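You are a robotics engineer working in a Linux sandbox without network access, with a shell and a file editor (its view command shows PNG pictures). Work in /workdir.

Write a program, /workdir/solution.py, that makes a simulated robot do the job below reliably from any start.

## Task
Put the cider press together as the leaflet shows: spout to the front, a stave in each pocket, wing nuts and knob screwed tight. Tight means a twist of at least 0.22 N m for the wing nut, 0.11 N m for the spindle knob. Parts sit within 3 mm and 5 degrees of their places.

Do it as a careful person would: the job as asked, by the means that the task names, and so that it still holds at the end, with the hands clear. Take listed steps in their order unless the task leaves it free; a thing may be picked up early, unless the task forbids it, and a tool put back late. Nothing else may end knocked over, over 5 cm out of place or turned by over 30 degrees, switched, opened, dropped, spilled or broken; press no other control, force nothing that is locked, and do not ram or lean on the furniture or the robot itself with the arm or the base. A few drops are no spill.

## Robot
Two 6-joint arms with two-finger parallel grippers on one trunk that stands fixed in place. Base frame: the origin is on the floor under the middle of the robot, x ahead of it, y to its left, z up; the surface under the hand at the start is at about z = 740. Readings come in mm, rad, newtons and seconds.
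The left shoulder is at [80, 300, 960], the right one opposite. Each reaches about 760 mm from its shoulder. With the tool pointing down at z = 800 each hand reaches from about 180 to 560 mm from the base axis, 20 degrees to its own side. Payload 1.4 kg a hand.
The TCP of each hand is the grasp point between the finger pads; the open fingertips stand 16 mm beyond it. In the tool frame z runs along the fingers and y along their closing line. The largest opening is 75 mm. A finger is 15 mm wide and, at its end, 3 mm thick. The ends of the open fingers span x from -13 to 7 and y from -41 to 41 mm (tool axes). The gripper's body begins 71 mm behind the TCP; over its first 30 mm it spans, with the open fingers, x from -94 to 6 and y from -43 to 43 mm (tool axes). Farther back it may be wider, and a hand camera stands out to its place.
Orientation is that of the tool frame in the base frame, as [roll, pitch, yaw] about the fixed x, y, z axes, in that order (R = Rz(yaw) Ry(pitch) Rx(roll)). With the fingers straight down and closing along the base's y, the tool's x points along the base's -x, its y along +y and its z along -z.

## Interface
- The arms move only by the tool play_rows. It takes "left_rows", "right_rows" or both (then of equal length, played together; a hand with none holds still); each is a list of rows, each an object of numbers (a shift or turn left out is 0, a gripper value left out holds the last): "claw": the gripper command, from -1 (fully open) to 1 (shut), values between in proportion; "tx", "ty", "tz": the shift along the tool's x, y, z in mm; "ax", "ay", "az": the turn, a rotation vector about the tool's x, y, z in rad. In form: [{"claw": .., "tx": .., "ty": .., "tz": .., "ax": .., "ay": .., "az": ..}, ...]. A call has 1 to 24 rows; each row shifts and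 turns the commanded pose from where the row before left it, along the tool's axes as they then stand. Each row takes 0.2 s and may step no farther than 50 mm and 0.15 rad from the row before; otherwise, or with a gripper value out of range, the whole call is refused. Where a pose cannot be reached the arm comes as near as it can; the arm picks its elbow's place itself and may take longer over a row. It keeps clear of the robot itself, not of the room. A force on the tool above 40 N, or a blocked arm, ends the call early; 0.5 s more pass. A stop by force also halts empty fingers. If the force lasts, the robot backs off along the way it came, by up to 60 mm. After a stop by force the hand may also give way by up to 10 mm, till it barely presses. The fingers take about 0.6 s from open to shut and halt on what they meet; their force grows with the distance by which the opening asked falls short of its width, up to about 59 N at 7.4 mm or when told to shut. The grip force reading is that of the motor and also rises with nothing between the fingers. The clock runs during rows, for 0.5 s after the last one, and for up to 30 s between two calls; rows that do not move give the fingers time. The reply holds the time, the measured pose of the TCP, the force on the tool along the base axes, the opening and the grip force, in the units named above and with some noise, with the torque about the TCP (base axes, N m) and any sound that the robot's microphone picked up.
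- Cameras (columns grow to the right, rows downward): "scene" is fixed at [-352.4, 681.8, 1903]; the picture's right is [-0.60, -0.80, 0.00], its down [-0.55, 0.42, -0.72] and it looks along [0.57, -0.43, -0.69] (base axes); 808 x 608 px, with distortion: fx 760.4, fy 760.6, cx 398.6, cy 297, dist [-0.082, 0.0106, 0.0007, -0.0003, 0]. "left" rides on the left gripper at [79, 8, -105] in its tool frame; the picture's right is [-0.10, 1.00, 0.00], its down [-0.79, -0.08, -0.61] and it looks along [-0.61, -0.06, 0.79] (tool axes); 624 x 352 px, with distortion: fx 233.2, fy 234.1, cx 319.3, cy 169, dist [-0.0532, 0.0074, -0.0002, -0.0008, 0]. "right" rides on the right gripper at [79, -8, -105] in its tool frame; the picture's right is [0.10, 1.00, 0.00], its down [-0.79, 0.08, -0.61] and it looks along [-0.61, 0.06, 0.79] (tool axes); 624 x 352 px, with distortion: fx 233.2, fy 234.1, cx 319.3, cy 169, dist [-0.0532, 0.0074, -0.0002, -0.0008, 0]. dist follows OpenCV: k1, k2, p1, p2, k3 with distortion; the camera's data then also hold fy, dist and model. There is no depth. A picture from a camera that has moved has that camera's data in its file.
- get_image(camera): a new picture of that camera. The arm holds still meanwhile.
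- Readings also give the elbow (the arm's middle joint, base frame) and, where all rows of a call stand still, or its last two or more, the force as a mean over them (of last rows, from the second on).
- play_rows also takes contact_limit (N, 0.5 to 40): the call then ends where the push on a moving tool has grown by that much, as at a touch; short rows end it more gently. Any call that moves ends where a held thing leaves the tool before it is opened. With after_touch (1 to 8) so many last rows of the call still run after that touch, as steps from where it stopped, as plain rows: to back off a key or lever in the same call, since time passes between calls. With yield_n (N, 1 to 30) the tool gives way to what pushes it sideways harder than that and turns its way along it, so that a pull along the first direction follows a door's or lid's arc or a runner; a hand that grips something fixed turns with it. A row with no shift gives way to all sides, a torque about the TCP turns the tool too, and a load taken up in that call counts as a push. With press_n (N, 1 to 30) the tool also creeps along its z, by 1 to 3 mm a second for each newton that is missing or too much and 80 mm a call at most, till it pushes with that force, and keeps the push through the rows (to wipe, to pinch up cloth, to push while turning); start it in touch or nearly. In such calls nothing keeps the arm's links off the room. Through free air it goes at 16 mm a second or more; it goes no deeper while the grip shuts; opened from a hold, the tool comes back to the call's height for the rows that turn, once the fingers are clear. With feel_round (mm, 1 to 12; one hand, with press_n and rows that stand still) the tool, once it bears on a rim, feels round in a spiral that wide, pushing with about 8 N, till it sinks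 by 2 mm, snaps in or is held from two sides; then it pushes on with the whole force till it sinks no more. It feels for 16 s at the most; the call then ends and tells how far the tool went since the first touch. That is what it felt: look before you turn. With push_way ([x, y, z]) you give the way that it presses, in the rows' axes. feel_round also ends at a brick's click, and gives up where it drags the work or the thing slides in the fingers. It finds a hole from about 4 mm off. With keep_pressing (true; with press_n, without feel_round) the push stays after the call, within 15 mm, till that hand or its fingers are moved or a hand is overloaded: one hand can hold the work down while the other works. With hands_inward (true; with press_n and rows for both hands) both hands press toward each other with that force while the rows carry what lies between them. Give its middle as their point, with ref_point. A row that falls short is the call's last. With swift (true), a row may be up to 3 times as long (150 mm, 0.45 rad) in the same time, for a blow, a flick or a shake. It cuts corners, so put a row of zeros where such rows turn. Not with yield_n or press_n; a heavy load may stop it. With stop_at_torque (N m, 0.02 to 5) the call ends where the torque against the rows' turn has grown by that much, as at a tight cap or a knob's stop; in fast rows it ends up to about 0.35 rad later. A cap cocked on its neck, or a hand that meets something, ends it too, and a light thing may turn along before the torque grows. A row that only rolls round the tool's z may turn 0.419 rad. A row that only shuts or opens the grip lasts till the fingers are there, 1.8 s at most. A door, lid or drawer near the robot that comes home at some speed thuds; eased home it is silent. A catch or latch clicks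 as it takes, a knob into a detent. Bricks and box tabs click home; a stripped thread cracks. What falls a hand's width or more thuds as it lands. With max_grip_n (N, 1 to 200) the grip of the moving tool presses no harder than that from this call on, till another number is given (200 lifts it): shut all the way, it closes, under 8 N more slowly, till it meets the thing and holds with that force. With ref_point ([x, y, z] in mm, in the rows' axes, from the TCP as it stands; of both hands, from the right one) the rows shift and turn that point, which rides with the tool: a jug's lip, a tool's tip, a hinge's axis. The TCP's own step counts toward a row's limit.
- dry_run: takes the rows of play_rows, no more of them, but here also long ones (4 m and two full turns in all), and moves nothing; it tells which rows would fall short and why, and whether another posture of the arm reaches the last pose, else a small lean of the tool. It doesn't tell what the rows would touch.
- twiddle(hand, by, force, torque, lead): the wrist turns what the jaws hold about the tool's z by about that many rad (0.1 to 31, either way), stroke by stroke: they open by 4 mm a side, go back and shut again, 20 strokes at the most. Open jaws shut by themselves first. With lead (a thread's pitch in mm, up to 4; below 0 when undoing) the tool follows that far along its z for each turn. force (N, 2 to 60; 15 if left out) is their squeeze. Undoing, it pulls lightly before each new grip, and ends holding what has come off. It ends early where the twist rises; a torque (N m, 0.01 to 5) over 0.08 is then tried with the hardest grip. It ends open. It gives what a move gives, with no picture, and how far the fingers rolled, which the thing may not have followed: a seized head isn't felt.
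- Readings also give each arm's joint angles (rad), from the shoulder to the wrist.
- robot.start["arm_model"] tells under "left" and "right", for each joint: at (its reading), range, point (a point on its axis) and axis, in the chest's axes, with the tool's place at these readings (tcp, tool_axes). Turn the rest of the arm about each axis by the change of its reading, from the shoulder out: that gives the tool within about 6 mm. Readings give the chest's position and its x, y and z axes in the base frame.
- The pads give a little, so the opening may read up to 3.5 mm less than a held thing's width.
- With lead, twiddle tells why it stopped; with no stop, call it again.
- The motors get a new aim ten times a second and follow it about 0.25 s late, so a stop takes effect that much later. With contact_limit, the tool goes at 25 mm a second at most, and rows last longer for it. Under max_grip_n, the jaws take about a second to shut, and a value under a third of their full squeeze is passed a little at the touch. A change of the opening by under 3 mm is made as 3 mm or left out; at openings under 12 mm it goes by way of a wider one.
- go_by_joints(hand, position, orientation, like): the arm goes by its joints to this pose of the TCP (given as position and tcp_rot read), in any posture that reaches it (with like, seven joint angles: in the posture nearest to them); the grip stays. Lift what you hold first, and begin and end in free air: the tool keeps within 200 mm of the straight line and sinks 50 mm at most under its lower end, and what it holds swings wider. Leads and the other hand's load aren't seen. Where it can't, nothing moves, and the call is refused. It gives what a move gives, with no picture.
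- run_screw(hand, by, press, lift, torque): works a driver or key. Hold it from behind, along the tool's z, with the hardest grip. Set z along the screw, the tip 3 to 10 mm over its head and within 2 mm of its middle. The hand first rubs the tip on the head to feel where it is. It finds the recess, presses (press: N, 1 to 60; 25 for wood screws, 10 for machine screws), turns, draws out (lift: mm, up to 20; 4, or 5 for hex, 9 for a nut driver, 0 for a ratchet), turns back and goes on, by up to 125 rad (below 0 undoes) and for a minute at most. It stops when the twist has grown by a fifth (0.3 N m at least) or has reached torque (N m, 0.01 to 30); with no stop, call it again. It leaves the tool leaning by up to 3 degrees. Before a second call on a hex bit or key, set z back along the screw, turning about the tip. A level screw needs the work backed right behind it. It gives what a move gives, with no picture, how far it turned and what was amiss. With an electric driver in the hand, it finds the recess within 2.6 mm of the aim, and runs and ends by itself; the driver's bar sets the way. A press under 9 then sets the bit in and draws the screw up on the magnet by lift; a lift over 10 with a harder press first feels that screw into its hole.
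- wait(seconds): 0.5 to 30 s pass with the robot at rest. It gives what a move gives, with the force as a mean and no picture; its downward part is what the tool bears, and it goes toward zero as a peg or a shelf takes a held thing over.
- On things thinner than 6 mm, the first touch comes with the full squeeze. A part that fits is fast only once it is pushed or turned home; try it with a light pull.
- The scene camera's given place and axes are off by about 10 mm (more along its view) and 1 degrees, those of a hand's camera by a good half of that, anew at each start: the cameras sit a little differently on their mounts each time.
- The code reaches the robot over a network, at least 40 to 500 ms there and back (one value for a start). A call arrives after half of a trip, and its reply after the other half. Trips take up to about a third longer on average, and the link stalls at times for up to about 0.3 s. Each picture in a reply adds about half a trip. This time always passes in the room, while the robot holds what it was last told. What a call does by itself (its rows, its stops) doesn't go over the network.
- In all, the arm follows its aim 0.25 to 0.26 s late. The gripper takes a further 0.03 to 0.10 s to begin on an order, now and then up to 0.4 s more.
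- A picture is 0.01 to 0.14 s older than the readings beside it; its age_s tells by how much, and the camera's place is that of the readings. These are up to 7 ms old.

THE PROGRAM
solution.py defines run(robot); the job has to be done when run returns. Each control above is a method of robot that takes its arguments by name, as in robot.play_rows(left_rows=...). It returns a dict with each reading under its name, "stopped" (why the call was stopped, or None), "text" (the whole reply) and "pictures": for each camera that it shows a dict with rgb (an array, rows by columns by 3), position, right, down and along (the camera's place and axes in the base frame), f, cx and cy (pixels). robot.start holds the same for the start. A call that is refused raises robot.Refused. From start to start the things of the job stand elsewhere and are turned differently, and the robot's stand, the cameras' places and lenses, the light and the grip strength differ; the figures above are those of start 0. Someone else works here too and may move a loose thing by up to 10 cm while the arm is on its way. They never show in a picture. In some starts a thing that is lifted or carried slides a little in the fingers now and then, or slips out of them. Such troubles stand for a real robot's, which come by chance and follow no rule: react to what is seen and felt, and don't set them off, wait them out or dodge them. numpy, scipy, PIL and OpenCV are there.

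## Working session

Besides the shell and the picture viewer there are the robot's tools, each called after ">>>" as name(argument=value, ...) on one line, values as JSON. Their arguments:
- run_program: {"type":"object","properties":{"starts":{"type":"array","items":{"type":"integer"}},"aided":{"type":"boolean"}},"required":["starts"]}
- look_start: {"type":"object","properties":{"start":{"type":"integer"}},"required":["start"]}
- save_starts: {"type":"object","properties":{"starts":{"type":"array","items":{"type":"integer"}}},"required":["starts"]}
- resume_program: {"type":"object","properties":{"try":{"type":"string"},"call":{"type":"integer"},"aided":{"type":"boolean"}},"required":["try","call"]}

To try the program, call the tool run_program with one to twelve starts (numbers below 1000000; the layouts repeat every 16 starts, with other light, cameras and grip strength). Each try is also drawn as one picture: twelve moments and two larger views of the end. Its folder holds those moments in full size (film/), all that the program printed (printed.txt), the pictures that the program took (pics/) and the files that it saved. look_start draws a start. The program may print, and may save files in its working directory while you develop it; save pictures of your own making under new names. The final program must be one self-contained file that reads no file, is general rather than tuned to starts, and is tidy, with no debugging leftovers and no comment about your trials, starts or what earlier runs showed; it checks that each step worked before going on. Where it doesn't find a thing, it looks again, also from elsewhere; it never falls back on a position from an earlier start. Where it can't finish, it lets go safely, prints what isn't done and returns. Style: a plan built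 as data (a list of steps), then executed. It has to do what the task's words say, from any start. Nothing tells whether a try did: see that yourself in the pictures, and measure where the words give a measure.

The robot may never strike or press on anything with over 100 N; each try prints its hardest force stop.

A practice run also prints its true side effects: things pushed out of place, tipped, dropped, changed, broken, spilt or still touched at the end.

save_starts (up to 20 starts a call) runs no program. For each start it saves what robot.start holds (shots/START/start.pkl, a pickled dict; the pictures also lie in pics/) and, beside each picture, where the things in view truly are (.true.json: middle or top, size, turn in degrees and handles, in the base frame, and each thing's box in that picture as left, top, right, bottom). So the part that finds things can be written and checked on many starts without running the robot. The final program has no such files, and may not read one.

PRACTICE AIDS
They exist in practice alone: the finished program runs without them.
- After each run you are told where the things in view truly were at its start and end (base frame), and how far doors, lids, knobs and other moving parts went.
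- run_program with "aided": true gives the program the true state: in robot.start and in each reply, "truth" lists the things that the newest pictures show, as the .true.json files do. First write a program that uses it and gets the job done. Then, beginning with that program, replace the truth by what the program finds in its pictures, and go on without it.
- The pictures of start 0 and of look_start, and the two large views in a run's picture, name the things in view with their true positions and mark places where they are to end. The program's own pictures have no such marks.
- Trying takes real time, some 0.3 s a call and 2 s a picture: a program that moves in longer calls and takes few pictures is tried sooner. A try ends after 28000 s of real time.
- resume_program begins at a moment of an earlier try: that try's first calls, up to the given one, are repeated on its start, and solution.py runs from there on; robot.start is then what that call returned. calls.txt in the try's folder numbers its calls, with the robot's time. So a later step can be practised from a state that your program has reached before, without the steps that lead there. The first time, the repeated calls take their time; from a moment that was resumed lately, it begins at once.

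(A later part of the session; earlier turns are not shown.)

```bash
cd /workdir; python dev/build.py; export OMP_NUM_THREADS=1; (ulimit -v 2500000; ONLY="pan hoop plate yoke washer nut wheel knob" nohup python dev/t18.py 133 102 135 8 121 10 > /tmp/dryA.txt 2>&1 &) ; (ulimit -v 2500000; ONLY="pan hoop plate yoke washer nut wheel knob" nohup python dev/t18.py 107 12 141 126 143 > /tmp/dryB.txt 2>&1 &) ; cat src/i_grips.py src/j_plan.py
```

```text
# ---------------------------------------------------------------- grips and room

# The tool's pose in a thing's frame as the fingers close and once the pads have squared the thing, its width there,
# the opening before and after, a rating, within how many degrees the pads square it (0 if they do not), whether
# it keeps still enough in them to be seated, and how much lower the fingertips go to bear on the table as they close.
Grip = collections.namedtuple("Grip", "pose settled width opening cost square firm dip", defaults=(0.0,))
PAD = np.array([-2.0, 0.0, 8.0])
ALONG, ACROSS, ALL_ROUND = (0, PI), (PI / 2, -PI / 2), degrees(0, 345, 15)
FAR, ARM_MARGIN = 40.0, 12.0


def pinches(point, headings, width, spare, cost=0.0, tilts=(-20, 75), back=0.0, poses=(np.eye(4),), square=0.0,
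            firm=True, leans=(0,), ahead=0.0):
    """Grips with the pads on a point, or that far back or ahead of it, at every tilt about the closing line.

    Leaning ones meet the thing's faces at an angle and turn it as they close, which gives some more reach.
    """
    grips = []
    for pose, heading, lean in itertools.product(poses, headings, leans):
        for tilt in degrees(*tilts, 5 if firm and not lean else 10):
            tools = (pose @ stand(*point, heading) @ turn(0, np.array([lean * DEG, 0])) @ tool_pose((0, 0, 0), 0, tilt)
                     @ shift(*-PAD - (ahead, 0, back)))
            grips.append(Grip(*tools, width, width + spare + abs(lean) / 4,
                              cost + min(abs(tilt - 0.3), 1) + (6 + abs(lean) / 4 if lean else 0), square, firm))
    return grips


def hand_points(opening):
    """Points on the fingers and the gripper's body, for one opening or many, and the room each point needs."""
    fingers, body = finger_points(0.0), GRIPPER_BODY.cloud(13)
    points = np.r_[fingers, body]
    apart = np.r_[np.sign(np.arange(len(fingers)) // 2 % 2 - 0.5), np.zeros(len(body))][:, None] * (0, 0.5, 0)
    return points + np.asarray(opening)[..., None, None] * apart, np.interp(points[:, 2], (-62, -10), (5, 0.5))


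def yoke_grips():
    half, fine = turn(2, np.array(ALONG)), degrees(0, 352.5, 7.5)
    for y in (0, 35, 65, 90):
        yield from pinches((0, y, 33), ACROSS, 33.6, 14, (y / 30) ** 2, poses=half[:1 + (y > 0)], square=0.5)
    for y in (-85, -60, -32, 32, 60, 85):
        sides = [shift(6.5 * side, y, 31) @ turn(1, side * PI / 2) @ turn(2, PI / 2) for side in (-1, 1)]
        yield from pinches((0, 0, 0), ALONG, 25.5, 14, 2 + (y / 30) ** 2, (-20, 60), poses=sides, square=0.7,
                           firm=abs(y) < 70, leans=(0, -15, 15, -30, 30))
    for z in (53, 55):
        yield from pinches((0, 0, z), degrees(0, 300, 60), 26.8, 14, 1.5 * (z - 51), (10, 75))
    yield from pinches((0, 0, 55), degrees(30, 330, 60), 30.6, 12, 5, (10, 75), firm=False)
    yield from pinches((0, 0, 91), ALONG + ACROSS, 9.6, 14, 4, (10, 110), 3)
    yield from pinches((0, 0, 78), fine, 22, 14, 6, (20, 90), firm=False)
    yield from pinches((0, 0, 98), fine, 7.4, 14, 7, (20, 90), 1, firm=False)


def wheel_grips():
    rim = turn(2, ALL_ROUND)
    for z, tilts in ((7, (0, 30)), (8, (35, 65))):
        yield from pinches((23, 0, z), ALONG, 7, 11, 0.5, tilts, 4, rim[::6], 1.5)
        yield from pinches((29, 0, z), ALONG, 7, 11, 1.5, tilts, 4, rim[::6], 1.5)
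        yield from pinches((0, 0, z + 1), degrees(45, 315, 90), 33.4, 9, 0, tilts, 3)
        yield from pinches((48, 0, z), ACROSS, 11.5, 11, 5, tilts, 4, rim, firm=False)


def table_grips(kind, pose):
    """Grips with the fingertips sliding on the table: on a washer, or on the wings of a nut that lies level."""
    floor = apply(pose, SHAPES[kind].points)[:, 2].min()
    if floor < TABLE + 4 and kind == "washer":
        height, headings, width = 1, ALL_ROUND, 25
    elif floor < TABLE + 4 and kind == "nut" and lean_of(pose) > 0.7 and abs(pose[2, 0]) < 0.17:
        height, headings, width = 17, np.add(ACROSS, math.atan2(pose[1, 0], pose[0, 0])), 45
    else:
        return []
    spot, grips = np.r_[(pose @ shift(z=height))[:2, 3], max(floor, TABLE) + 1.6], []
    for heading, tilt in itertools.product(headings, degrees(-30, 40, 5)):
        tool = inv(pose) @ tool_pose(spot, heading, tilt) @ shift(-np.clip(20 * tilt, -4, 4), 0, -FINGERTIP)
        grips.append(Grip(tool, tool, width, width + 11, 3 + 2 * abs(tilt), 0.0, True, 3.0))
    return grips


@functools.lru_cache(None)
def grips_on(kind):
    """Every way to hold a kind of thing that keeps the rest of the hand off it."""
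    rim, half = turn(2, ALL_ROUND), turn(2, np.array(ALONG))
    grips = {
        "pan": lambda: pinches((78.5, 0, 15), ACROSS, 3, 11, 0, (-20, 55), 0, turn(2, degrees(0, 350, 10)), 1.5),
        "stave": lambda: [*pinches((0, 0, 87), ACROSS, 10, 12, square=0.35),
                          *pinches((0, 0, 88), ALONG, 32, 9, 1, square=0.6),
                          *pinches((0, 0, 93), ACROSS, 10, 8, 2, back=3, square=0.35),
                          *pinches((0, 0, 94), ALONG, 32, 6, 3, back=3, square=0.6),
                          *pinches((0, 0, 98.5), ALONG, 32, 7, 5, (20, 75), 3, square=0.6),
                          *pinches((0, 7, 93), ACROSS, 10, 8, 2.5, back=3, poses=half, square=0.35)],
        "hoop": lambda: pinches((60.2, 0, 17), ACROSS, 13.7, 9, 0, (0, 55), poses=rim),
        "plate": lambda: [*pinches((0, 0, 88), ALL_ROUND, 29.6, 14, 0, (0, 70)),
                          *pinches((0, 0, 93), degrees(0, 352.5, 7.5), 29.6, 14, 3, (70, 80), 3),
                          *pinches((0, 0, 96), degrees(0, 352.5, 7.5), 29.6, 14, 4, (83, 83), 3)],
        "yoke": yoke_grips,
        "washer": lambda: [*pinches((0, 0, 1), ALL_ROUND, 25, 9, 0, (0, 60), 4),
                           *pinches((0, 0, 1), degrees(0, 355, 5), 25, 9, 4, (10, 45), 5.5, ahead=4)],
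        "nut": lambda: [*pinches((0, 0, 12), ALONG, 18.8, 10),
                        *pinches((0, 0, 17), ACROSS, 45, 12, 1.5, (-110, 110), 3.5),
                        *table_grips("nut", shift(z=TABLE) @ LYING["nut"]),
                        *pinches((0, 0, 7.5), ACROSS, 10, 12, 4, (-40, 40), 4, firm=False,
                                 poses=half @ shift(z=5) @ turn(2, PI / 2) @ turn(1, PI / 2))],
        "wheel": wheel_grips,
        "knob": lambda: pinches((0, 0, 12), ALL_ROUND, 26, 12, 0, (0, 70))}[kind]()
    kept = []
    for grip in grips:
        (shut, _), (wide, need) = hand_points(grip.width), hand_points(grip.opening)
        stem = LIMBS[5].cloud(13) - WRIST_TO_TCP
        checks = (grip.settled, shut, -3.5), (grip.pose, wide, need), (grip.pose, stem, 6), (grip.settled, stem, 6)
        if all((SHAPES[kind].distances(apply(tool, points)) > room).all() for tool, points, room in checks):
            kept.append(grip)
    return kept


def way_out(tools):
    """The direction in which open fingers leave a thing: backward and up, square to the closing line."""
    closing = tools[..., :3, 1]
    return unit(UP - closing * closing[..., 2:] - tools[..., :3, 2])


class Room:
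    """What one arm has to keep clear of: the furniture, the things, the robot itself."""

    def __init__(self, belief, hand, without=(), other_arm=True, more=()):
        self.belief, self.hand = belief, hand
        (front, back), (right, left) = belief.table
        furniture = [((front - 25, back), (right, left + 25), (TABLE - 100, TABLE)),
                     ((back, back + 200), (right, left), (TABLE, 2000)), ((0, back), (right - 200, right), (TABLE, 2000))]
        items = [(boxes("table", ranges), np.eye(4)) for ranges in furniture] + [(TRUNK, np.eye(4)), *more]
        items += [(shape_of(name), belief.pose(name)) for name in belief.things()
                  if name not in without and belief.parent[name] != hand]
        arm = arm_shapes(belief.arm(OTHER[hand])[0], belief.opening[OTHER[hand]]) if other_arm else []
        self.items = []
        for group, margin in ((items, 0), (arm, ARM_MARGIN)):
            for shape, pose in group:
                corners = apply(pose, shape.points)
                self.items.append((shape, inv(pose), corners.min(0) - FAR - margin, corners.max(0) + FAR + margin, margin))

    def distances(self, points):
        """How far each point is from everything, up to FAR."""
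        flat = points.reshape(-1, 3)
        out, (x, y, z) = np.full(len(flat), FAR), np.ascontiguousarray(flat.T)
        for shape, back, low, high, margin in self.items:
            near = np.flatnonzero((z < high[2]) & (y > low[1]) & (y < high[1]) & (x > low[0]) & (x < high[0])
                                  & (z > low[2]))
            if len(near):
                out[near] = np.minimum(out[near], shape.distances(apply(back, flat[near])) - margin)
        return out.reshape(points.shape[:-1])

    def clearance(self, tools, opening, held=None):
        """The room left round the arm, and round the points of a held thing, with the tool at each pose."""
        frames = self.belief.links_at(self.hand, self.belief.joints_to_read(self.hand, tools))
        points, need = hand_points(opening)
        parts = [(apply(tools, points), need), (apply(tools, LIMBS[5].cloud(13) - WRIST_TO_TCP), 4),
                 (apply(frames[3], LIMBS[3].cloud(22)), 10), (apply(frames[2], LIMBS[2].cloud(28)), 12)]
        if held is not None:
            parts.append((apply(tools, held), 2))
        return np.min([(self.distances(points) - need).min(-1) for points, need in parts], 0)


def arm_shapes(frames, opening):
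    return [(gripper_shape(round(opening), 2.0), frames[-1])] + [(shape, frames[link]) for link, shape in LIMBS.items()]
# ---------------------------------------------------------------- planning transfers

# Where a thing is let go: on what, its pose there, the height from which it comes straight down to that pose,
# how far it then still falls, how far it must be turnable in the grip, a rating, and whether that is its seat.
Place = collections.namedtuple("Place", "parent pose rise drop twist cost final", defaults=(0.0, 0.0, 0.0, False))
Transfer = collections.namedtuple("Transfer", "hand grip place cost")
LEAST_ROOM = 0.05
BACK_OFF = 50.0
REGRASP_COST = 9.0
# The torque (N m) that the wrist bears with ease; under much more it lags so far that the arm counts as blocked.
WRIST_LOAD = 0.8
# How things may be set down on the table on their way, besides upright; a nut on its wings, where it cannot roll.
LYING = {"nut": shift(0, 8, 13.4) @ turn(0, 123 * DEG), "yoke": shift(-31, 0, 17) @ turn(1, PI / 2),
         "stave": shift(-50, 0, 5) @ turn(1, PI / 2)}
# Where a fingertip hooks into a ring: how far from its middle, and how high.
HOOKS = {"hoop": (34, 9), "wheel": (31, 4)}


def lift_for(belief, name):
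    """How far a thing has to go straight up to be clear of all the others."""
    room, heights = Room(belief, "left", [name], False), np.arange(20, 230, 8)
    points = apply(belief.pose(name), shape_of(name).cloud()) + heights[:, None, None] * UP
    return float(heights[(room.distances(points).min(1) > 6).argmax()])


def spare_places(belief, name, shun=None, apart=100):
    """Free places, about so far apart, where a thing can be set down and taken anew; if need be away from a point.

    They are on the table; the yoke also has its cradle, the wheel the empty rack, and a nut the top of the yoke.
    """
    shape, room, here = shape_of(name), Room(belief, "left", [name], False), belief.pose(name)
    (front, back), (right, left) = belief.table
    rests = [np.eye(4)] if kind_of(name) != "stave" else []
    if kind_of(name) in LYING and (lean_of(here) > 0.7 or not rests):
        rests.append(LYING[kind_of(name)])
    xs = np.arange(front + np.clip(12 + 0.8 * shape.radius, 38, 60), min(back - 60, 700), 20)
    spots = np.array([(x, y, TABLE) for x in xs for y in np.arange(max(right + 80, -560), min(left - 80, 560), 20)])
    room.items = room.items[4:]
    free = room.distances(spots[:, None] + [(r * math.cos(a), r * math.sin(a), 10) for a in degrees(0, 330, 30)
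                                            for r in (0, 0.25 * shape.radius, 0.5 * shape.radius + 20)]).min(1)
    worth = free - 0.1 * np.abs(spots[:, 0] - 380) - 0.02 * np.abs(spots[:, 1]) + 15 * (spots[:, 0] == xs[0])
    worth[free < 5] = -np.inf
    places = []
    while len(places) < 2.2e6 * len(rests) / apart ** 2 and worth.max() > -np.inf:
        spot = spots[worth.argmax()]
        worth[np.linalg.norm(spots - spot, axis=1) < apart] = -np.inf
        for rest, yaw in itertools.product(rests, degrees(0, 340, 20)):
            pose = stand(*spot, yaw) @ rest
            points = apply(pose, shape.cloud(12))
            clear = room.distances(points).min()
            away = shun is None or np.linalg.norm(points - shun, axis=1).min() > 170
            if clear > 10 and away and points[:, 0].min() > front + 8:
                places.append(Place(None, pose, 25.0, cost=(FAR - clear) / 12 + length(spot - here[:3, 3]) / 400))
    if name == "yoke" and "cradle" in belief.local:
        places = [place._replace(cost=place.cost + 4) for place in places]
        places += [Place("cradle", stand(0, 0, 9.2, yaw), 30.0) for yaw in ALONG]
    if name in NUTS and belief.parent.get("yoke") == "base" and shun is None:
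        places += [Place("yoke", stand(0, y, YOKE_TOP, yaw), 25.0, cost=4) for y in (-48, 48) for yaw in ALL_ROUND[:12]]
    if name == "wheel" and "rack" in belief.local and not belief.children("rack"):
        places += [Place("rack", stand(0, y, 25.5, yaw), 25.0, cost=1.5)
                   for y in (-25, 25) for yaw in degrees(0, 345, 15)]
    return places


def find_hook(belief, name):
    """A hand, a pose of its shut fingers just inside a ring's near rim, and the pull that brings the ring nearer."""
    pose, shape, (radius, height), best = belief.pose(name), shape_of(name), HOOKS[kind_of(name)], []
    for hand in HANDS:
        room, toward = Room(belief, hand, [name], False), shoulder(hand) - pose[:3, 3]
        for aside, far in itertools.product(degrees(-50, 50, 10), (90, 60)):
            spot = stand(*pose[:3, 3], math.atan2(toward[1], toward[0]) + aside)
            pull = far * spot[:3, 0]
            swept = apply(pose, shape.cloud()) + np.linspace(0.2, 1, 5)[:, None, None] * pull + 5 * UP
            if room.distances(swept).min() < 4:
                continue
            tools = np.array([spot @ tool_pose((radius - inset, 0, height), PI, tilt) @ turn(2, roll) @ shift(z=-FINGERTIP)
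                              for inset in (0, 6) for tilt in degrees(25, 50, 5) for roll in (0, *ACROSS)])
            stations = np.array([tools, moved(tools, 25 * UP), moved(tools, pull)])
            reach = joint_room(belief.joints_to_read(hand, stations)).min(0) - LEAST_ROOM
            past = shape.distances(apply(inv(pose) @ tools, finger_points(0.0)).reshape(-1, 3)).reshape(len(tools), -1)
            clear = np.minimum(room.clearance(stations, 0).min(0), past.min(1) - 2)
            best += [(far / 30 - abs(aside) + min(clear[k], 2) + min(10 * reach[k], 1.5) - 4 * tools[k, 2, 2], hand,
                      tools[k], pull) for k in np.flatnonzero((reach > 0) & (clear > 0))]
    return max(best, key=lambda item: item[0])[1:] if best else None


class Transfers:
    """The search for a hand and a grip that take a thing to one of its places, by way of others if need be."""

    def __init__(self, belief, name, goals, more=(), failed=(), held=None, without=(), lift=None, leeway=0.0):
        self.belief, self.name, self.goals, self.held, self.failed = belief, name, list(goals), held, failed
        self.leeway = leeway
        self.grips = grips_on(kind_of(name)) + table_grips(kind_of(name), belief.pose(name))
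        self.rooms = [Room(belief, hand, [name, *without], False, more) for hand in HANDS]
        self.places = [Place(None, belief.pose(name), lift_for(belief, name) if lift is None else lift)]

    def stations(self, places, grips):
        """The tool's poses at places with grips (arrays that broadcast): shut on the thing, and open."""
        rise, twist = (np.array([getattr(p, field) for p in places.flat]).reshape(places.shape)
                       for field in ("rise", "twist"))
        poses = np.array([(self.belief.pose(p.parent) @ p.pose) for p in places.flat]).reshape(places.shape + (4, 4))
        tools = poses @ grips
        shut = [tools, moved(tools, rise[..., None] * UP), moved(tools, rise[..., None] * UP / 2)]
        if twist.any():
            tools = poses @ turn(2, -twist) @ grips
            shut.append(tools)
        return poses, shut, [moved(tools, far * way_out(tools)) for far in (BACK_OFF, 0, 10, 25)]

    def leeways(self):
        """How much less room than usual will do for each grip: the one that already holds the thing has more."""
        return np.r_[np.zeros(len(self.grips) - 1), 1.5 * (self.held is not None)] + self.leeway

    def rough_costs(self, places):
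        """The cost of each hand and grip at each place, from reach alone."""
        closing, settled = np.array([g[:2] for g in self.grips]).transpose(1, 0, 2, 3)
        costs, leeway = [], self.leeways()
        for place in places:
            poses, shut, wide = self.stations(as_array([place]), settled if costs else closing)
            tools = np.array(shut[:2] + shut[3:] + wide[:1])
            camera = apply(shut[0], np.array([(98.0, 0, -90)]))[:, 0]
            low = (camera[:, 2] < TABLE - leeway) & (camera[:, 0] > self.belief.table[0, 0])
            joints = [self.belief.joints_to_read(hand, tools) for hand in HANDS]
            room = joint_room(np.array(joints)).min(1)
            spare = np.array([self.belief.spare_reach(hand, each[0]) for hand, each in zip(HANDS, joints)])
            strain = 4 * np.maximum(1 - room / 0.3, 0) ** 2 + (4 + 8 * place.final) * np.maximum(1 - spare / 9, 0) ** 2
            centre = apply(poses[0], shape_of(self.name).middle * UP * 0.8)
            levers = np.array([wrist_lever(hand, each[0], centre) for hand, each in zip(HANDS, joints)])
            strain += 80 * np.maximum(WEIGHTS[kind_of(self.name)] * levers / 1000 - WRIST_LOAD, 0)
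            fit = (room > np.maximum(LEAST_ROOM - leeway / 40, 0.005)) & ~low & np.array([g.firm or not place.final for g in self.grips])
            costs.append(np.where(fit, strain + place.cost + [g.cost / 2 + 0.05 for g in self.grips], np.inf).ravel())
        return np.array(costs)

    def clearances(self, rows, columns):
        """The room that a hand and grip (by column) have at a place (by row), coming and going."""
        out = np.zeros(len(rows))
        for side, room in enumerate(self.rooms):
            own = np.flatnonzero(columns // len(self.grips) == side)
            if len(own):
                grips = [self.grips[k % len(self.grips)] for k in columns[own]]
                holds = np.array([grip.settled if row else grip.pose for grip, row in zip(grips, rows[own])])
                poses, shut, wide = self.stations(as_array(self.places)[rows[own]], holds)
                width, opening = np.array([(g.width, g.opening) for g in grips]).T
                points, need = hand_points(opening)
                near = apply(np.linalg.inv(poses) @ np.array(wide[2:]), points)
                past = shape_of(self.name).distances(near.reshape(-1, 3)).reshape(near.shape[:-1]) - need
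                past[:, [grip is self.grips[-1] and self.held is not None for grip in grips]] = np.inf
                out[own] = np.min([room.clearance(np.array(shut), width).min(0), 3 * past.min((0, 2)),
                                   room.clearance(np.array(wide), opening).min(0)], 0)
        return out

    def search(self, vias=()):
        """The first transfer of the cheapest chain, or None.  Room is checked only where a chain would need it."""
        holder = self.belief.parent[self.name]
        if holder in HANDS:
            self.grips = self.grips * bool(vias) + [self.held._replace(settled=inv(self.belief.local[self.name]))]
        self.places = self.places[:1] + self.goals + list(vias)
        costs, rows = self.rough_costs(self.places), np.arange(len(self.places))
        costs[1 + len(self.goals):] += REGRASP_COST / 2
        checked, goals = np.isinf(costs), (rows > 0) & (rows <= len(self.goals))
        if holder in HANDS:
            costs[0], checked[0] = np.inf, True
            costs[0, (HANDS.index(holder) + 1) * len(self.grips) - 1] = 0.1
        for hand, grip, place in self.failed:
            gaps = np.array([gap(grip.pose, other.pose) for other in self.grips])
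            alike = np.flatnonzero((gaps < (15, 0.2)).all(1)) + HANDS.index(hand) * len(self.grips)
            for row, other in enumerate(self.places):
                if row == 0 if place is None else row and gap(place.pose, other.pose) < (9, 0.2) and other.parent == place.parent:
                    costs[row, alike] += 6
        for attempt in range(150):
            weights = costs + 0.1 * attempt * ~checked
            (come, come_grips), (go, go_grips) = chain_costs(weights, rows == 0), chain_costs(weights, goals)
            if np.isinf(go[0]):
                return None
            chain, row = [], 0
            while not goals[row]:
                column = (weights[row] + go_grips).argmin()
                chain += [(row, column), ((weights[:, column] + go).argmin(), column)]
                row = chain[-1][0]
            if all(checked[entry] for entry in chain):
                side, k = divmod(chain[0][1], len(self.grips))
                return Transfer(HANDS[side], self.grips[k], self.places[chain[1][0]], go[0])
            through = weights + np.minimum(come[:, None] + go_grips, go[:, None] + come_grips)
            through[checked] = np.inf
            picks = {entry for entry in chain if not checked[entry]}
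            for part in (rows[:1], rows[goals], rows[1 + len(self.goals):]):
                flat = through[part].ravel()
                near = np.flatnonzero(flat < go[0] + 3)
                picks |= {(part[k // costs.shape[1]], k % costs.shape[1]) for k in near[np.argsort(flat[near])[:40]]}
            entries = tuple(np.array(list(picks)).T)
            clear = np.maximum(self.clearances(*entries) + self.leeways()[entries[1] % len(self.grips)], 1e-9)
            costs[entries] += np.where(clear > 1e-9, 4 / (1 + clear) + 1.5 * np.maximum(1 - clear / 10, 0), np.inf)
            checked[entries] = True
        return None


def chain_costs(weights, ends):
    """The cheapest chain of places (rows) and grips (columns) from each place and each grip to one of the ends."""
    places = np.where(ends, 0.0, np.inf)
    for _ in range(4):
        grips = (weights + places[:, None]).min(0)
        places = np.minimum(places, (weights + grips).min(1))
    return places, grips


def as_array(items):
    out = np.empty(len(items), object)
    for k, item in enumerate(items):
        out[k] = item
    return out
```

```bash
cd /workdir; cat src/o_handle.py src/p_screw.py
```

```text
# ---------------------------------------------------------------- taking and putting

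# Where a held thing may wait beside or above the height from which it comes down.
STANDOFFS = np.array([(r * math.cos(a), r * math.sin(a), z) for z in (16, 8, 0)
                      for r, a in ((0, 0), *((20, a) for a in degrees(0, 330, 30)))])
# How a thing may have been nudged where it lies, and how it may have slid between the pads, a little or far.
NUDGED = spread((9, 9, 1), (1, 1, 9))
SLID, SLID_FAR = spread((5, 0.3, 5), (1.5, 9, 1.5)), spread((15, 1, 15), (8, 25, 8))


def mating_points(name):
    """Where a thing first meets its place."""
    height = {"pan": 12.0, "yoke": 18.0}.get(kind_of(name))
    return np.array([(0, y, height) for y in (-POST_Y, POST_Y)] if height else [(0, 0, 0.0)])


def points_round(pose, name):
    """Points that an onlooker should see of a thing at a pose and of what it goes onto or into."""
    around = [(r * math.cos(a), r * math.sin(a), z) for r, z in ((20, 4), (20, -9)) for a in degrees(0, 300, 60)]
    body = shape_of(name).cloud()
    return apply(pose, np.r_[(mating_points(name)[:, None] + around).reshape(-1, 3), body[::len(body) // 16 + 1] * 1.05])


def give_of(name):
    """How much more than usual a thing creeps between the pads, by its weight."""
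    return 0.3 + WEIGHTS[kind_of(name)] / 4


class Handler(Scout):
    """Arms that take things and put them in their places."""

    def __init__(self, robot):
        super().__init__(robot)
        self.grips = {}

    def play(self, hand, aims, opening=None, **options):
        done = super().play(hand, aims, opening, **options)
        for name in self.belief.children(hand):
            if self.belief.opening[hand] < EMPTY:
                self.belief.hang(name, None)
                self.belief.lose(name)
                raise Mishap(f"the {name} has slipped out of the fingers")
        return done

    def sight(self, name, hand, first):
        """See a thing with a hand's camera; at the first sight it, or its holder, may have been nudged."""
        belief = self.belief
        loose = belief.parent[name] if belief.parent[name] in CONTENTS else name
        belief.loosen(name, spread(0.5, 0.5))
        view = self.look(hand, skip=[loose, *belief.children(loose)])
        seen = view.match(loose, slack=belief.own_axes(loose, NUDGED, shift(*belief.middle(loose))) if first else None)
        if not (seen if loose == name else view.match(name, slack=PERCHED)):
            raise Mishap(f"the {name} is not where it was")

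    def fetch(self, name, hand, grip):
        """Take a thing, lift it clear, and see how it sits in the fingers."""
        self.grasp(name, hand, grip)
        belief, grip, rise = self.belief, self.grips[hand], lift_for(self.belief, name)
        belief.hang(name, hand)
        belief.local[name] = belief.local[name] @ grip.pose @ inv(grip.settled)
        belief.loosen(name, spread((0.6, 3, 0.6), (3, 1.5 * give_of(name), 3)), belief.pose(hand) @ shift(*PAD))
        into, askew = adjoint(grip.settled @ shift(*PAD)), grip.square or 50
        between_pads = spread((50, 0.3 if grip.square else 0.6, 50), (askew, 50, askew))
        belief.pin(name, hand, inv(grip.settled), into @ between_pads @ into.T)
        self.steer(hand, moved(belief.pose(hand), rise * UP), 8)
        self.see_hold(name, hand)

    def grasp(self, name, hand, grip, without=()):
        """Take hold of a thing, checking by eye where it lies and by the opening that it is held."""
        belief = self.belief

        def tool(far=0.0):
            pose = belief.pose(name) @ grip.pose
            return moved(pose, far * way_out(pose))

        planned = tool()
        self.make_way(hand, [planned, tool(BACK_OFF)], grip.opening)
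        self.travel(hand, belief.joints_to_read(hand, tool(BACK_OFF)), grip.opening)
        for far in (22, 0):
            self.sight(name, hand, far > 0)
            if grip.dip:
                grip = min(table_grips(kind_of(name), belief.pose(name)), default=grip,
                           key=lambda other: gap(planned, belief.pose(name) @ other.pose)[1])
            if np.greater(gap(planned, tool()), (10, 0.2)).any():
                raise Mishap(f"the {name} has moved")
            if Room(belief, hand, [name, *without], False).clearance(tool()[None], grip.opening)[0] < -3.5:
                raise Mishap(f"the hand has no room at the {name}")
            if not self.steer(hand, tool(far), 12) or not far and not self.home_in(hand, tool()):
                raise Mishap(f"the hand is held back on its way to the {name}")
        if grip.dip:
            self.steer(hand, moved(tool(), -grip.dip * UP), 2, push=-UP)
        width = self.shut(hand)
        self.grips[hand] = grip._replace(width=width)
        if not max(grip.width - 4, EMPTY) < width < grip.width + (1.5 if grip.firm else 6):
            raise Mishap(f"the fingers closed to {width} mm on the {name}")

    def drag(self, name, hand, tool, pull):
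        """Pull a ring nearer with the shut fingers hooked inside its rim."""
        belief, hook = self.belief, inv(self.belief.pose(name)) @ tool
        self.make_way(hand, [tool, moved(tool, pull)], 0)
        self.travel(hand, belief.joints_to_read(hand, moved(tool, 25 * UP)), 0)
        self.sight(name, hand, True)
        self.steer(hand, belief.pose(name) @ hook, 8)
        self.steer(hand, moved(belief.pose(name) @ hook, pull), 8, push=NO_PUSH)
        belief.local[name] = moved(belief.local[name], pull * (1 - 10 / length(pull)))
        belief.loosen(name, spread((8, 8, 0), (0, 0, 15)))
        self.steer(hand, moved(belief.pose(hand), 35 * UP - 8 * unit(pull)), 12)

    def see_hold(self, name, camera, *others, odds=15.0):
        """See how a thing sits in the fingers; the answer says whether the camera made it out."""
        belief, hand = self.belief, self.belief.parent[name]
        pads, grip = belief.pose(hand) @ shift(*PAD), self.grips[hand]
        belief.loosen(name, spread((0.5, 0.05, 0.5), (0.1, 1, 0.1)) * give_of(name) ** 2, pads)
        if abs(belief.opening[hand] - grip.width) > 2:
            self.grips[hand], odds = grip._replace(width=belief.opening[hand], firm=False), 3.0
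        view = self.look(camera, *others, skip=[name], most=2)
        slides = ((SLID, 1), (SLID_FAR, 1.5)) if camera == hand or shape_of(name).radius > 40 else ((SLID, 1),)
        return any(view.match(name, slack=belief.own_axes(name, slack, pads), odds=more * odds) for slack, more in slides)

    def check_hold(self, name, camera, *others, odds=15.0):
        """The same, where a hold that has changed much calls for a new plan."""
        hand = self.belief.parent[name]
        planned = self.grips[hand]
        seen = self.see_hold(name, camera, *others, odds=odds)
        changed = np.greater(gap(inv(planned.settled), self.belief.local[name]), (15, 6 * DEG)).any()
        if planned.firm and (changed or not self.grips[hand].firm):
            raise Mishap(f"the {name} has shifted in the fingers")
        return seen

    def tool_for(self, name, place, height=0.0):
        """The tool's pose with which the held thing is that far above its place."""
        return moved(self.belief.pose(place.parent) @ place.pose @ inv(self.belief.local[name]), height * UP)

    def off(self, name, place):
        """How a thing is off its place, in the axes of that place."""
        return six_of(inv(self.belief.pose(place.parent) @ place.pose) @ self.belief.pose(name))

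    def put(self, name, place):
        belief, hand = self.belief, self.belief.parent[name]
        self.grips[hand] = self.grips[hand]._replace(settled=inv(belief.local[name]))
        width = self.grips[hand].width
        self.make_way(hand, [self.tool_for(name, place, height) for height in (0, place.rise)], width)
        tools = np.array([moved(self.tool_for(name, place, place.rise), way) for way in STANDOFFS])
        joints = belief.joints_to_read(hand, tools)
        worth = np.minimum(Room(belief, hand).clearance(tools, width, held_points(belief, hand)), 12)
        worth += 300 * np.minimum(joint_room(joints) - LEAST_ROOM, 0)
        worth += STANDOFFS[:, 2] / 8 - np.hypot(*STANDOFFS.T[:2]) / 6
        self.travel(hand, joints[worth.argmax()])
        self.check_hold(name, hand)
        if place.twist:
            self.start_thread(name, place)
        elif place.final:
            self.insert(name, place)
            self.lower(name, place)
            self.check_hold(name, OTHER[hand], place.parent, odds=9)
            if length(self.off(name, place)[:2]) > 7:
                raise Mishap(f"the {name} is beside its place")
        else:
            self.steer(hand, self.tool_for(name, place, 5), 14, push=NO_PUSH)
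        if place.final and name in CENTRED:
            place = place._replace(pose=on_axis(belief, place.pose))
            self.home_in(hand, self.tool_for(name, place, self.off(name, place)[2] + 1), 0.8, LEVEL)
        if not place.drop:
            self.steer(hand, self.tool_for(name, place, -1), 4, push=-belief.load(hand)[0] * UP)
        self.let_go(name, place)

    def align(self, name, place, height, attempt):
        """Bring a thing to a height above its place, by the hand's own camera and by the other's.

        After a failed attempt the other camera looks from elsewhere, and a slide in the fingers is sooner believed.
        """
        belief, hand = self.belief, self.belief.parent[name]
        self.steer(hand, self.tool_for(name, place, height + 3))
        self.check_hold(name, hand, place.parent)
        low = arm_shapes(belief.links_at(hand, belief.joints_to_read(hand, self.tool_for(name, place))), FULL_OPENING / 2)
        for unlike in (hand, OTHER[hand])[::-1 if attempt % 2 else 1]:
            sight = belief.pose(name)[:3, 3] - belief.pose(unlike + " camera")[:3, 3]
            if not self.take_post(OTHER[hand], points_round(belief.pose(name), name), sight, low, unlike == hand):
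                break
            if self.check_hold(name, OTHER[hand], place.parent, odds=4 if attempt else 9):
                break
        self.steer(hand, self.tool_for(name, place, height))
        self.home_in(hand, self.tool_for(name, place, height), ways=(1, 1, 0.3))

    def insert(self, name, place):
        """Get a thing started in or on its place: straight in, else feeling round with a light touch."""
        hand, entry = self.belief.parent[name], place.rise - HOVER
        for attempt in range(4):
            self.align(name, place, entry + 3, attempt)
            self.steer(hand, self.tool_for(name, place, entry - 6), 1.5, push=NO_PUSH)
            for radius in (2.5, 4.5):
                if self.off(name, place)[2] < entry - 3:
                    return
                self.feel_round(name, place, entry - 1, radius)
            if self.off(name, place)[2] < entry - 3:
                return
            self.steer(hand, self.tool_for(name, place, place.rise), push=NO_PUSH)
        raise Mishap(f"the {name} does not go in")

    def lower(self, name, place):
        """Take a started thing down in stages, working it free where it catches; the last bit it may slide by itself."""
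        hand, radii, goal = self.belief.parent[name], [2, 3, 4, 5, 3, 5], np.inf
        while goal and (height := self.off(name, place)[2]) > 3:
            goal = height - 35 if height > 45 else height - 14 if height > 17 else 0
            self.steer(hand, self.tool_for(name, place, goal), 8 if height > 45 else 3, push=NO_PUSH)
            while (height := self.off(name, place)[2]) > goal + (6.5 if name in CENTRED else 3):
                if not radii:
                    if height < min(place.rise - HOVER - 6, 15):
                        return
                    raise Mishap(f"the {name} sticks {height:.0f} mm above its place")
                self.feel_round(name, place, height - 1, radii.pop(0))
                if len(radii) % 2 == 0:
                    self.check_hold(name, OTHER[hand], place.parent, odds=4)
                self.steer(hand, self.tool_for(name, place, goal), 3, push=NO_PUSH)

    def feel_round(self, name, place, height, radius):
        """Slide a thing round in a spiral under a light push, turning it to and fro, and then try it deeper."""
        belief, hand = self.belief, self.belief.parent[name]
        part = np.linspace(0, 1, 22)
        ways = np.c_[np.cos(part * 6 * PI), np.sin(part * 6 * PI), 0 * part] * (0.2 + 0.8 * part[:, None]) * radius
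        yaws = np.sin(part * 4 * PI) * part * min(radius / shape_of(name).radius, 0.07)
        middle, axis = belief.reading_for(hand, self.tool_for(name, place, height)), belief.local[name]
        tools = [moved(middle @ axis @ turn(2, yaw) @ inv(axis), way) for way, yaw in zip(ways, yaws)]
        self.drive(hand, joints_for(hand, np.array([*tools, middle, moved(middle, -4 * UP)])), push=-0.8 * UP)
        if place.parent in PARTS:
            belief.loosen(place.parent, spread((0.4, 0.4, 0), (0, 0, 0.2)))

    def start_thread(self, name, place):
        """Press a nut or knob on its thread and turn it, till a light pull no longer lifts it."""
        hand = self.belief.parent[name]
        turned = [place._replace(pose=place.pose @ turn(2, -angle)) for angle in np.linspace(0, place.twist, 10)]
        for attempt in range(6):
            self.align(name, place, place.rise - HOVER + 3, attempt)
            self.steer(hand, self.tool_for(name, place), 1.5, push=-1.5 * UP)
            if attempt:
                self.feel_round(name, place, 0, 1.5 + 0.5 * attempt)
            self.trace(hand, [self.tool_for(name, each) for each in turned], -2.5 * UP)
            low = self.belief.pose(hand)
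            self.steer(hand, moved(low, 8 * UP), 2, push=NO_PUSH)
            if self.belief.pose(hand)[2, 3] - low[2, 3] < 4.5:
                self.steer(hand, low, push=NO_PUSH)
                return
        raise Mishap(f"the {name} does not catch its thread")

    def let_go(self, name, place):
        """Open the fingers, draw back, and see where the thing has come to rest."""
        belief, hand = self.belief, self.belief.parent[name]
        belief.hang(name, place.parent)
        self.release(hand)
        belief.loosen(name, spread(1.5, 2))
        if not place.twist:
            belief.local[name] = shift(z=-place.drop) @ belief.local[name]
            belief.loosen(name, spread(4, 4))
            play = spread((1, 1, 0.4), (1.2, 1.2, 4)) if place.final else spread((4, 4, 1), (2, 2, 4))
            level = shift(*belief.pose(name)[:3, 3])
            belief.pin(name, place.parent, shift(z=-place.drop) @ place.pose, belief.own_axes(name, play, level))
            if lean_of(place.pose) > 0.7:
                belief.loosen(name, RESTS[kind_of(name)][-1][2] / 4)
        self.back_off(hand)
        if not self.look(hand, skip=[name]).match(name, slack=ASTRAY) and not self.inspect(name):
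            raise Mishap(f"the {name} is not seen where it was let go")

    def release(self, hand):
        """Take the load out of the arm's aim and, just as that takes effect, open the fingers to where they have most room."""
        belief, tool, room = self.belief, self.belief.pose(hand), Room(self.belief, hand)
        tools = np.array([moved(tool, far * way_out(tool)) for far in (0, 10, 25)])
        opening = max(np.minimum(self.grips.pop(hand).opening + np.arange(0, 17, 4), FULL_OPENING),
                      key=lambda wide: room.distances(apply(tools, finger_points(wide))).min() + wide / 100)
        self.drive(hand, np.array([belief.joints[hand]] * 2), opening, NO_PUSH, claw_row=1)

    def back_off(self, hand):
        tool = self.belief.pose(hand)
        self.steer(hand, moved(tool, BACK_OFF * way_out(tool)), 15)
# ---------------------------------------------------------------- screwing

# For each kind of screw: its width between the pads, the opening that passes round it, the pads' height on it, how
# much lower they take it while there is room, its pitch, and whether it has wings.
Screw = collections.namedtuple("Screw", "width opening height dip pitch winged")
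SCREWS = {"nut": Screw(18.8, 58, 12, 3, 1.5, True), "knob": Screw(26, 40, 13.5, 0, 1.25, False)}
# How far a nut's wings can be askew between the shut pads.
WING_PLAY = 24 * DEG
HEADINGS = degrees(-180, 175, 5)


def screw_tools(axis, screw, headings, tilt):
    """The tool's poses round a screw's axis."""
    return axis @ turn(2, np.asarray(headings)) @ tool_pose((0, 0, screw.height), 0, tilt) @ shift(*-PAD)


def find_sweep(belief, name, seat):
    """The hand and tilt that turn a screw farthest in one stroke, and the headings of that stroke, clockwise."""
    screw, home = SCREWS[kind_of(name)], unturned(belief.pose(belief.parent[name]) @ seat)
    sweeps = []
    for hand, tilt in itertools.product(HANDS, degrees(10, 70, 10)):
        tools = screw_tools(home, screw, HEADINGS, tilt)
        joints = belief.joints_to_read(hand, np.array([tools, moved(tools, 12 * UP)]))
        free = ((joint_room(joints) > LEAST_ROOM) & (belief.spare_reach(hand, joints) > 5)).all(0)
        if free.any():
            free[free] = Room(belief, hand, [name], False).clearance(tools[free], screw.opening) > 0
            span = max((list(run) for ok, run in itertools.groupby(range(len(free)), free.__getitem__) if ok),
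                       key=len, default=[])[::-1]
            sweeps.append((min(len(span), 31) - 4 * abs(tilt - 0.5), hand, tilt, HEADINGS[span]))
    if not sweeps or max(sweep[0] for sweep in sweeps) < 6:
        raise Mishap(f"no hand can turn the {name}")
    return max(sweeps, key=lambda sweep: sweep[0])[1:]


class Fitter(Handler):
    """Arms that also run nuts and knobs down their threads."""

    def screw_down(self, name, seat, torque):
        """Turn a screw stroke by stroke till it lies on its seat and bears well over the twist asked for."""
        belief, screw = self.belief, SCREWS[kind_of(name)]
        hand, tilt, headings = find_sweep(belief, name, seat)

        def height():
            return (inv(seat) @ belief.local[name])[2, 3]

        def axis():
            level = max(height() - screw.dip, min(height(), -1))
            return unturned(belief.pose(belief.parent[name]) @ seat) @ shift(z=level)

        def tools(at):
            return screw_tools(axis(), screw, at, tilt)

        def heading():
            closing = (inv(axis()) @ belief.pose(hand))[:3, 1]
            return math.atan2(-closing[0], closing[1])

        def swing(to, **options):
            count = math.ceil(abs(to - heading()) / 0.13 + 0.01)
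            return self.trace(hand, tools(np.linspace(heading(), to, count + 1)[1:]), **options)

        middle = tools(headings[len(headings) // 2])
        self.make_way(hand, tools(headings), screw.opening)
        self.travel(hand, belief.joints_to_read(hand, moved(middle, 35 * way_out(middle))), screw.opening)
        self.look(hand, name)
        self.steer(hand, tools(headings[len(headings) // 2]), 10)
        stalls = misses = 0
        for _ in range(60):
            self.look(hand, name, most=2)
            askew = screw.winged * wrap(headings - yaw_of(inv(axis()) @ belief.pose(name)), PI)
            beyond = np.maximum(np.maximum(-askew - WING_PLAY - 16 * DEG * (height() > 1), askew - 0.7 * WING_PLAY), 0)
            first = (headings - 6 * beyond)[:-3].argmax()
            swing(headings[first])
            self.home_in(hand, tools(headings[first]), 2)
            width, tight, went = self.shut(hand), False, 0.0
            if held := -4.5 < width - screw.width < 1.5 + 8 * screw.winged:
                tight = (not swing(headings[-1], stop_at_torque=torque)
                         and self.tighten(hand, axis(), torque, headings[-1] - heading()))
                went = heading() - headings[first] + askew[first] - np.clip(askew[first], -WING_PLAY, WING_PLAY)
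            self.play(hand, [self.aim[hand]], screw.opening)
            belief.local[name] = belief.local[name] @ stand(0, 0, screw.pitch * went / (2 * PI), went)
            belief.loosen(name, spread((0.1, 0.1, 0.4), (0.5, 0.5, 15)) * (1 if held else 4))
            if (misses := misses + (not held)) > 3:
                raise Mishap(f"the fingers closed to {width} mm on the {name}")
            stalls = stalls + 1 if tight and (not stalls or went > -45 * DEG) else int(tight)
            if stalls == 2:
                self.back_off(hand)
                self.look(hand, name)
                return
        raise Mishap(f"the {name} does not get tight")

    def tighten(self, hand, axis, torque, room):
        """Turn on in small steps; the answer says whether the twist stayed well above the one asked for."""
        tool, twists = self.belief.pose(hand), []
        for angle in np.arange(0, max(room, -50 * DEG), -4 * DEG)[1:]:
            self.trace(hand, [axis @ turn(2, angle) @ inv(axis) @ tool] * 2)
            twists.append(self.twist(hand, axis))
            if len(twists) > 2 and np.mean(twists[-3:]) > 2 * torque + 0.05:
                return True
        return False
```

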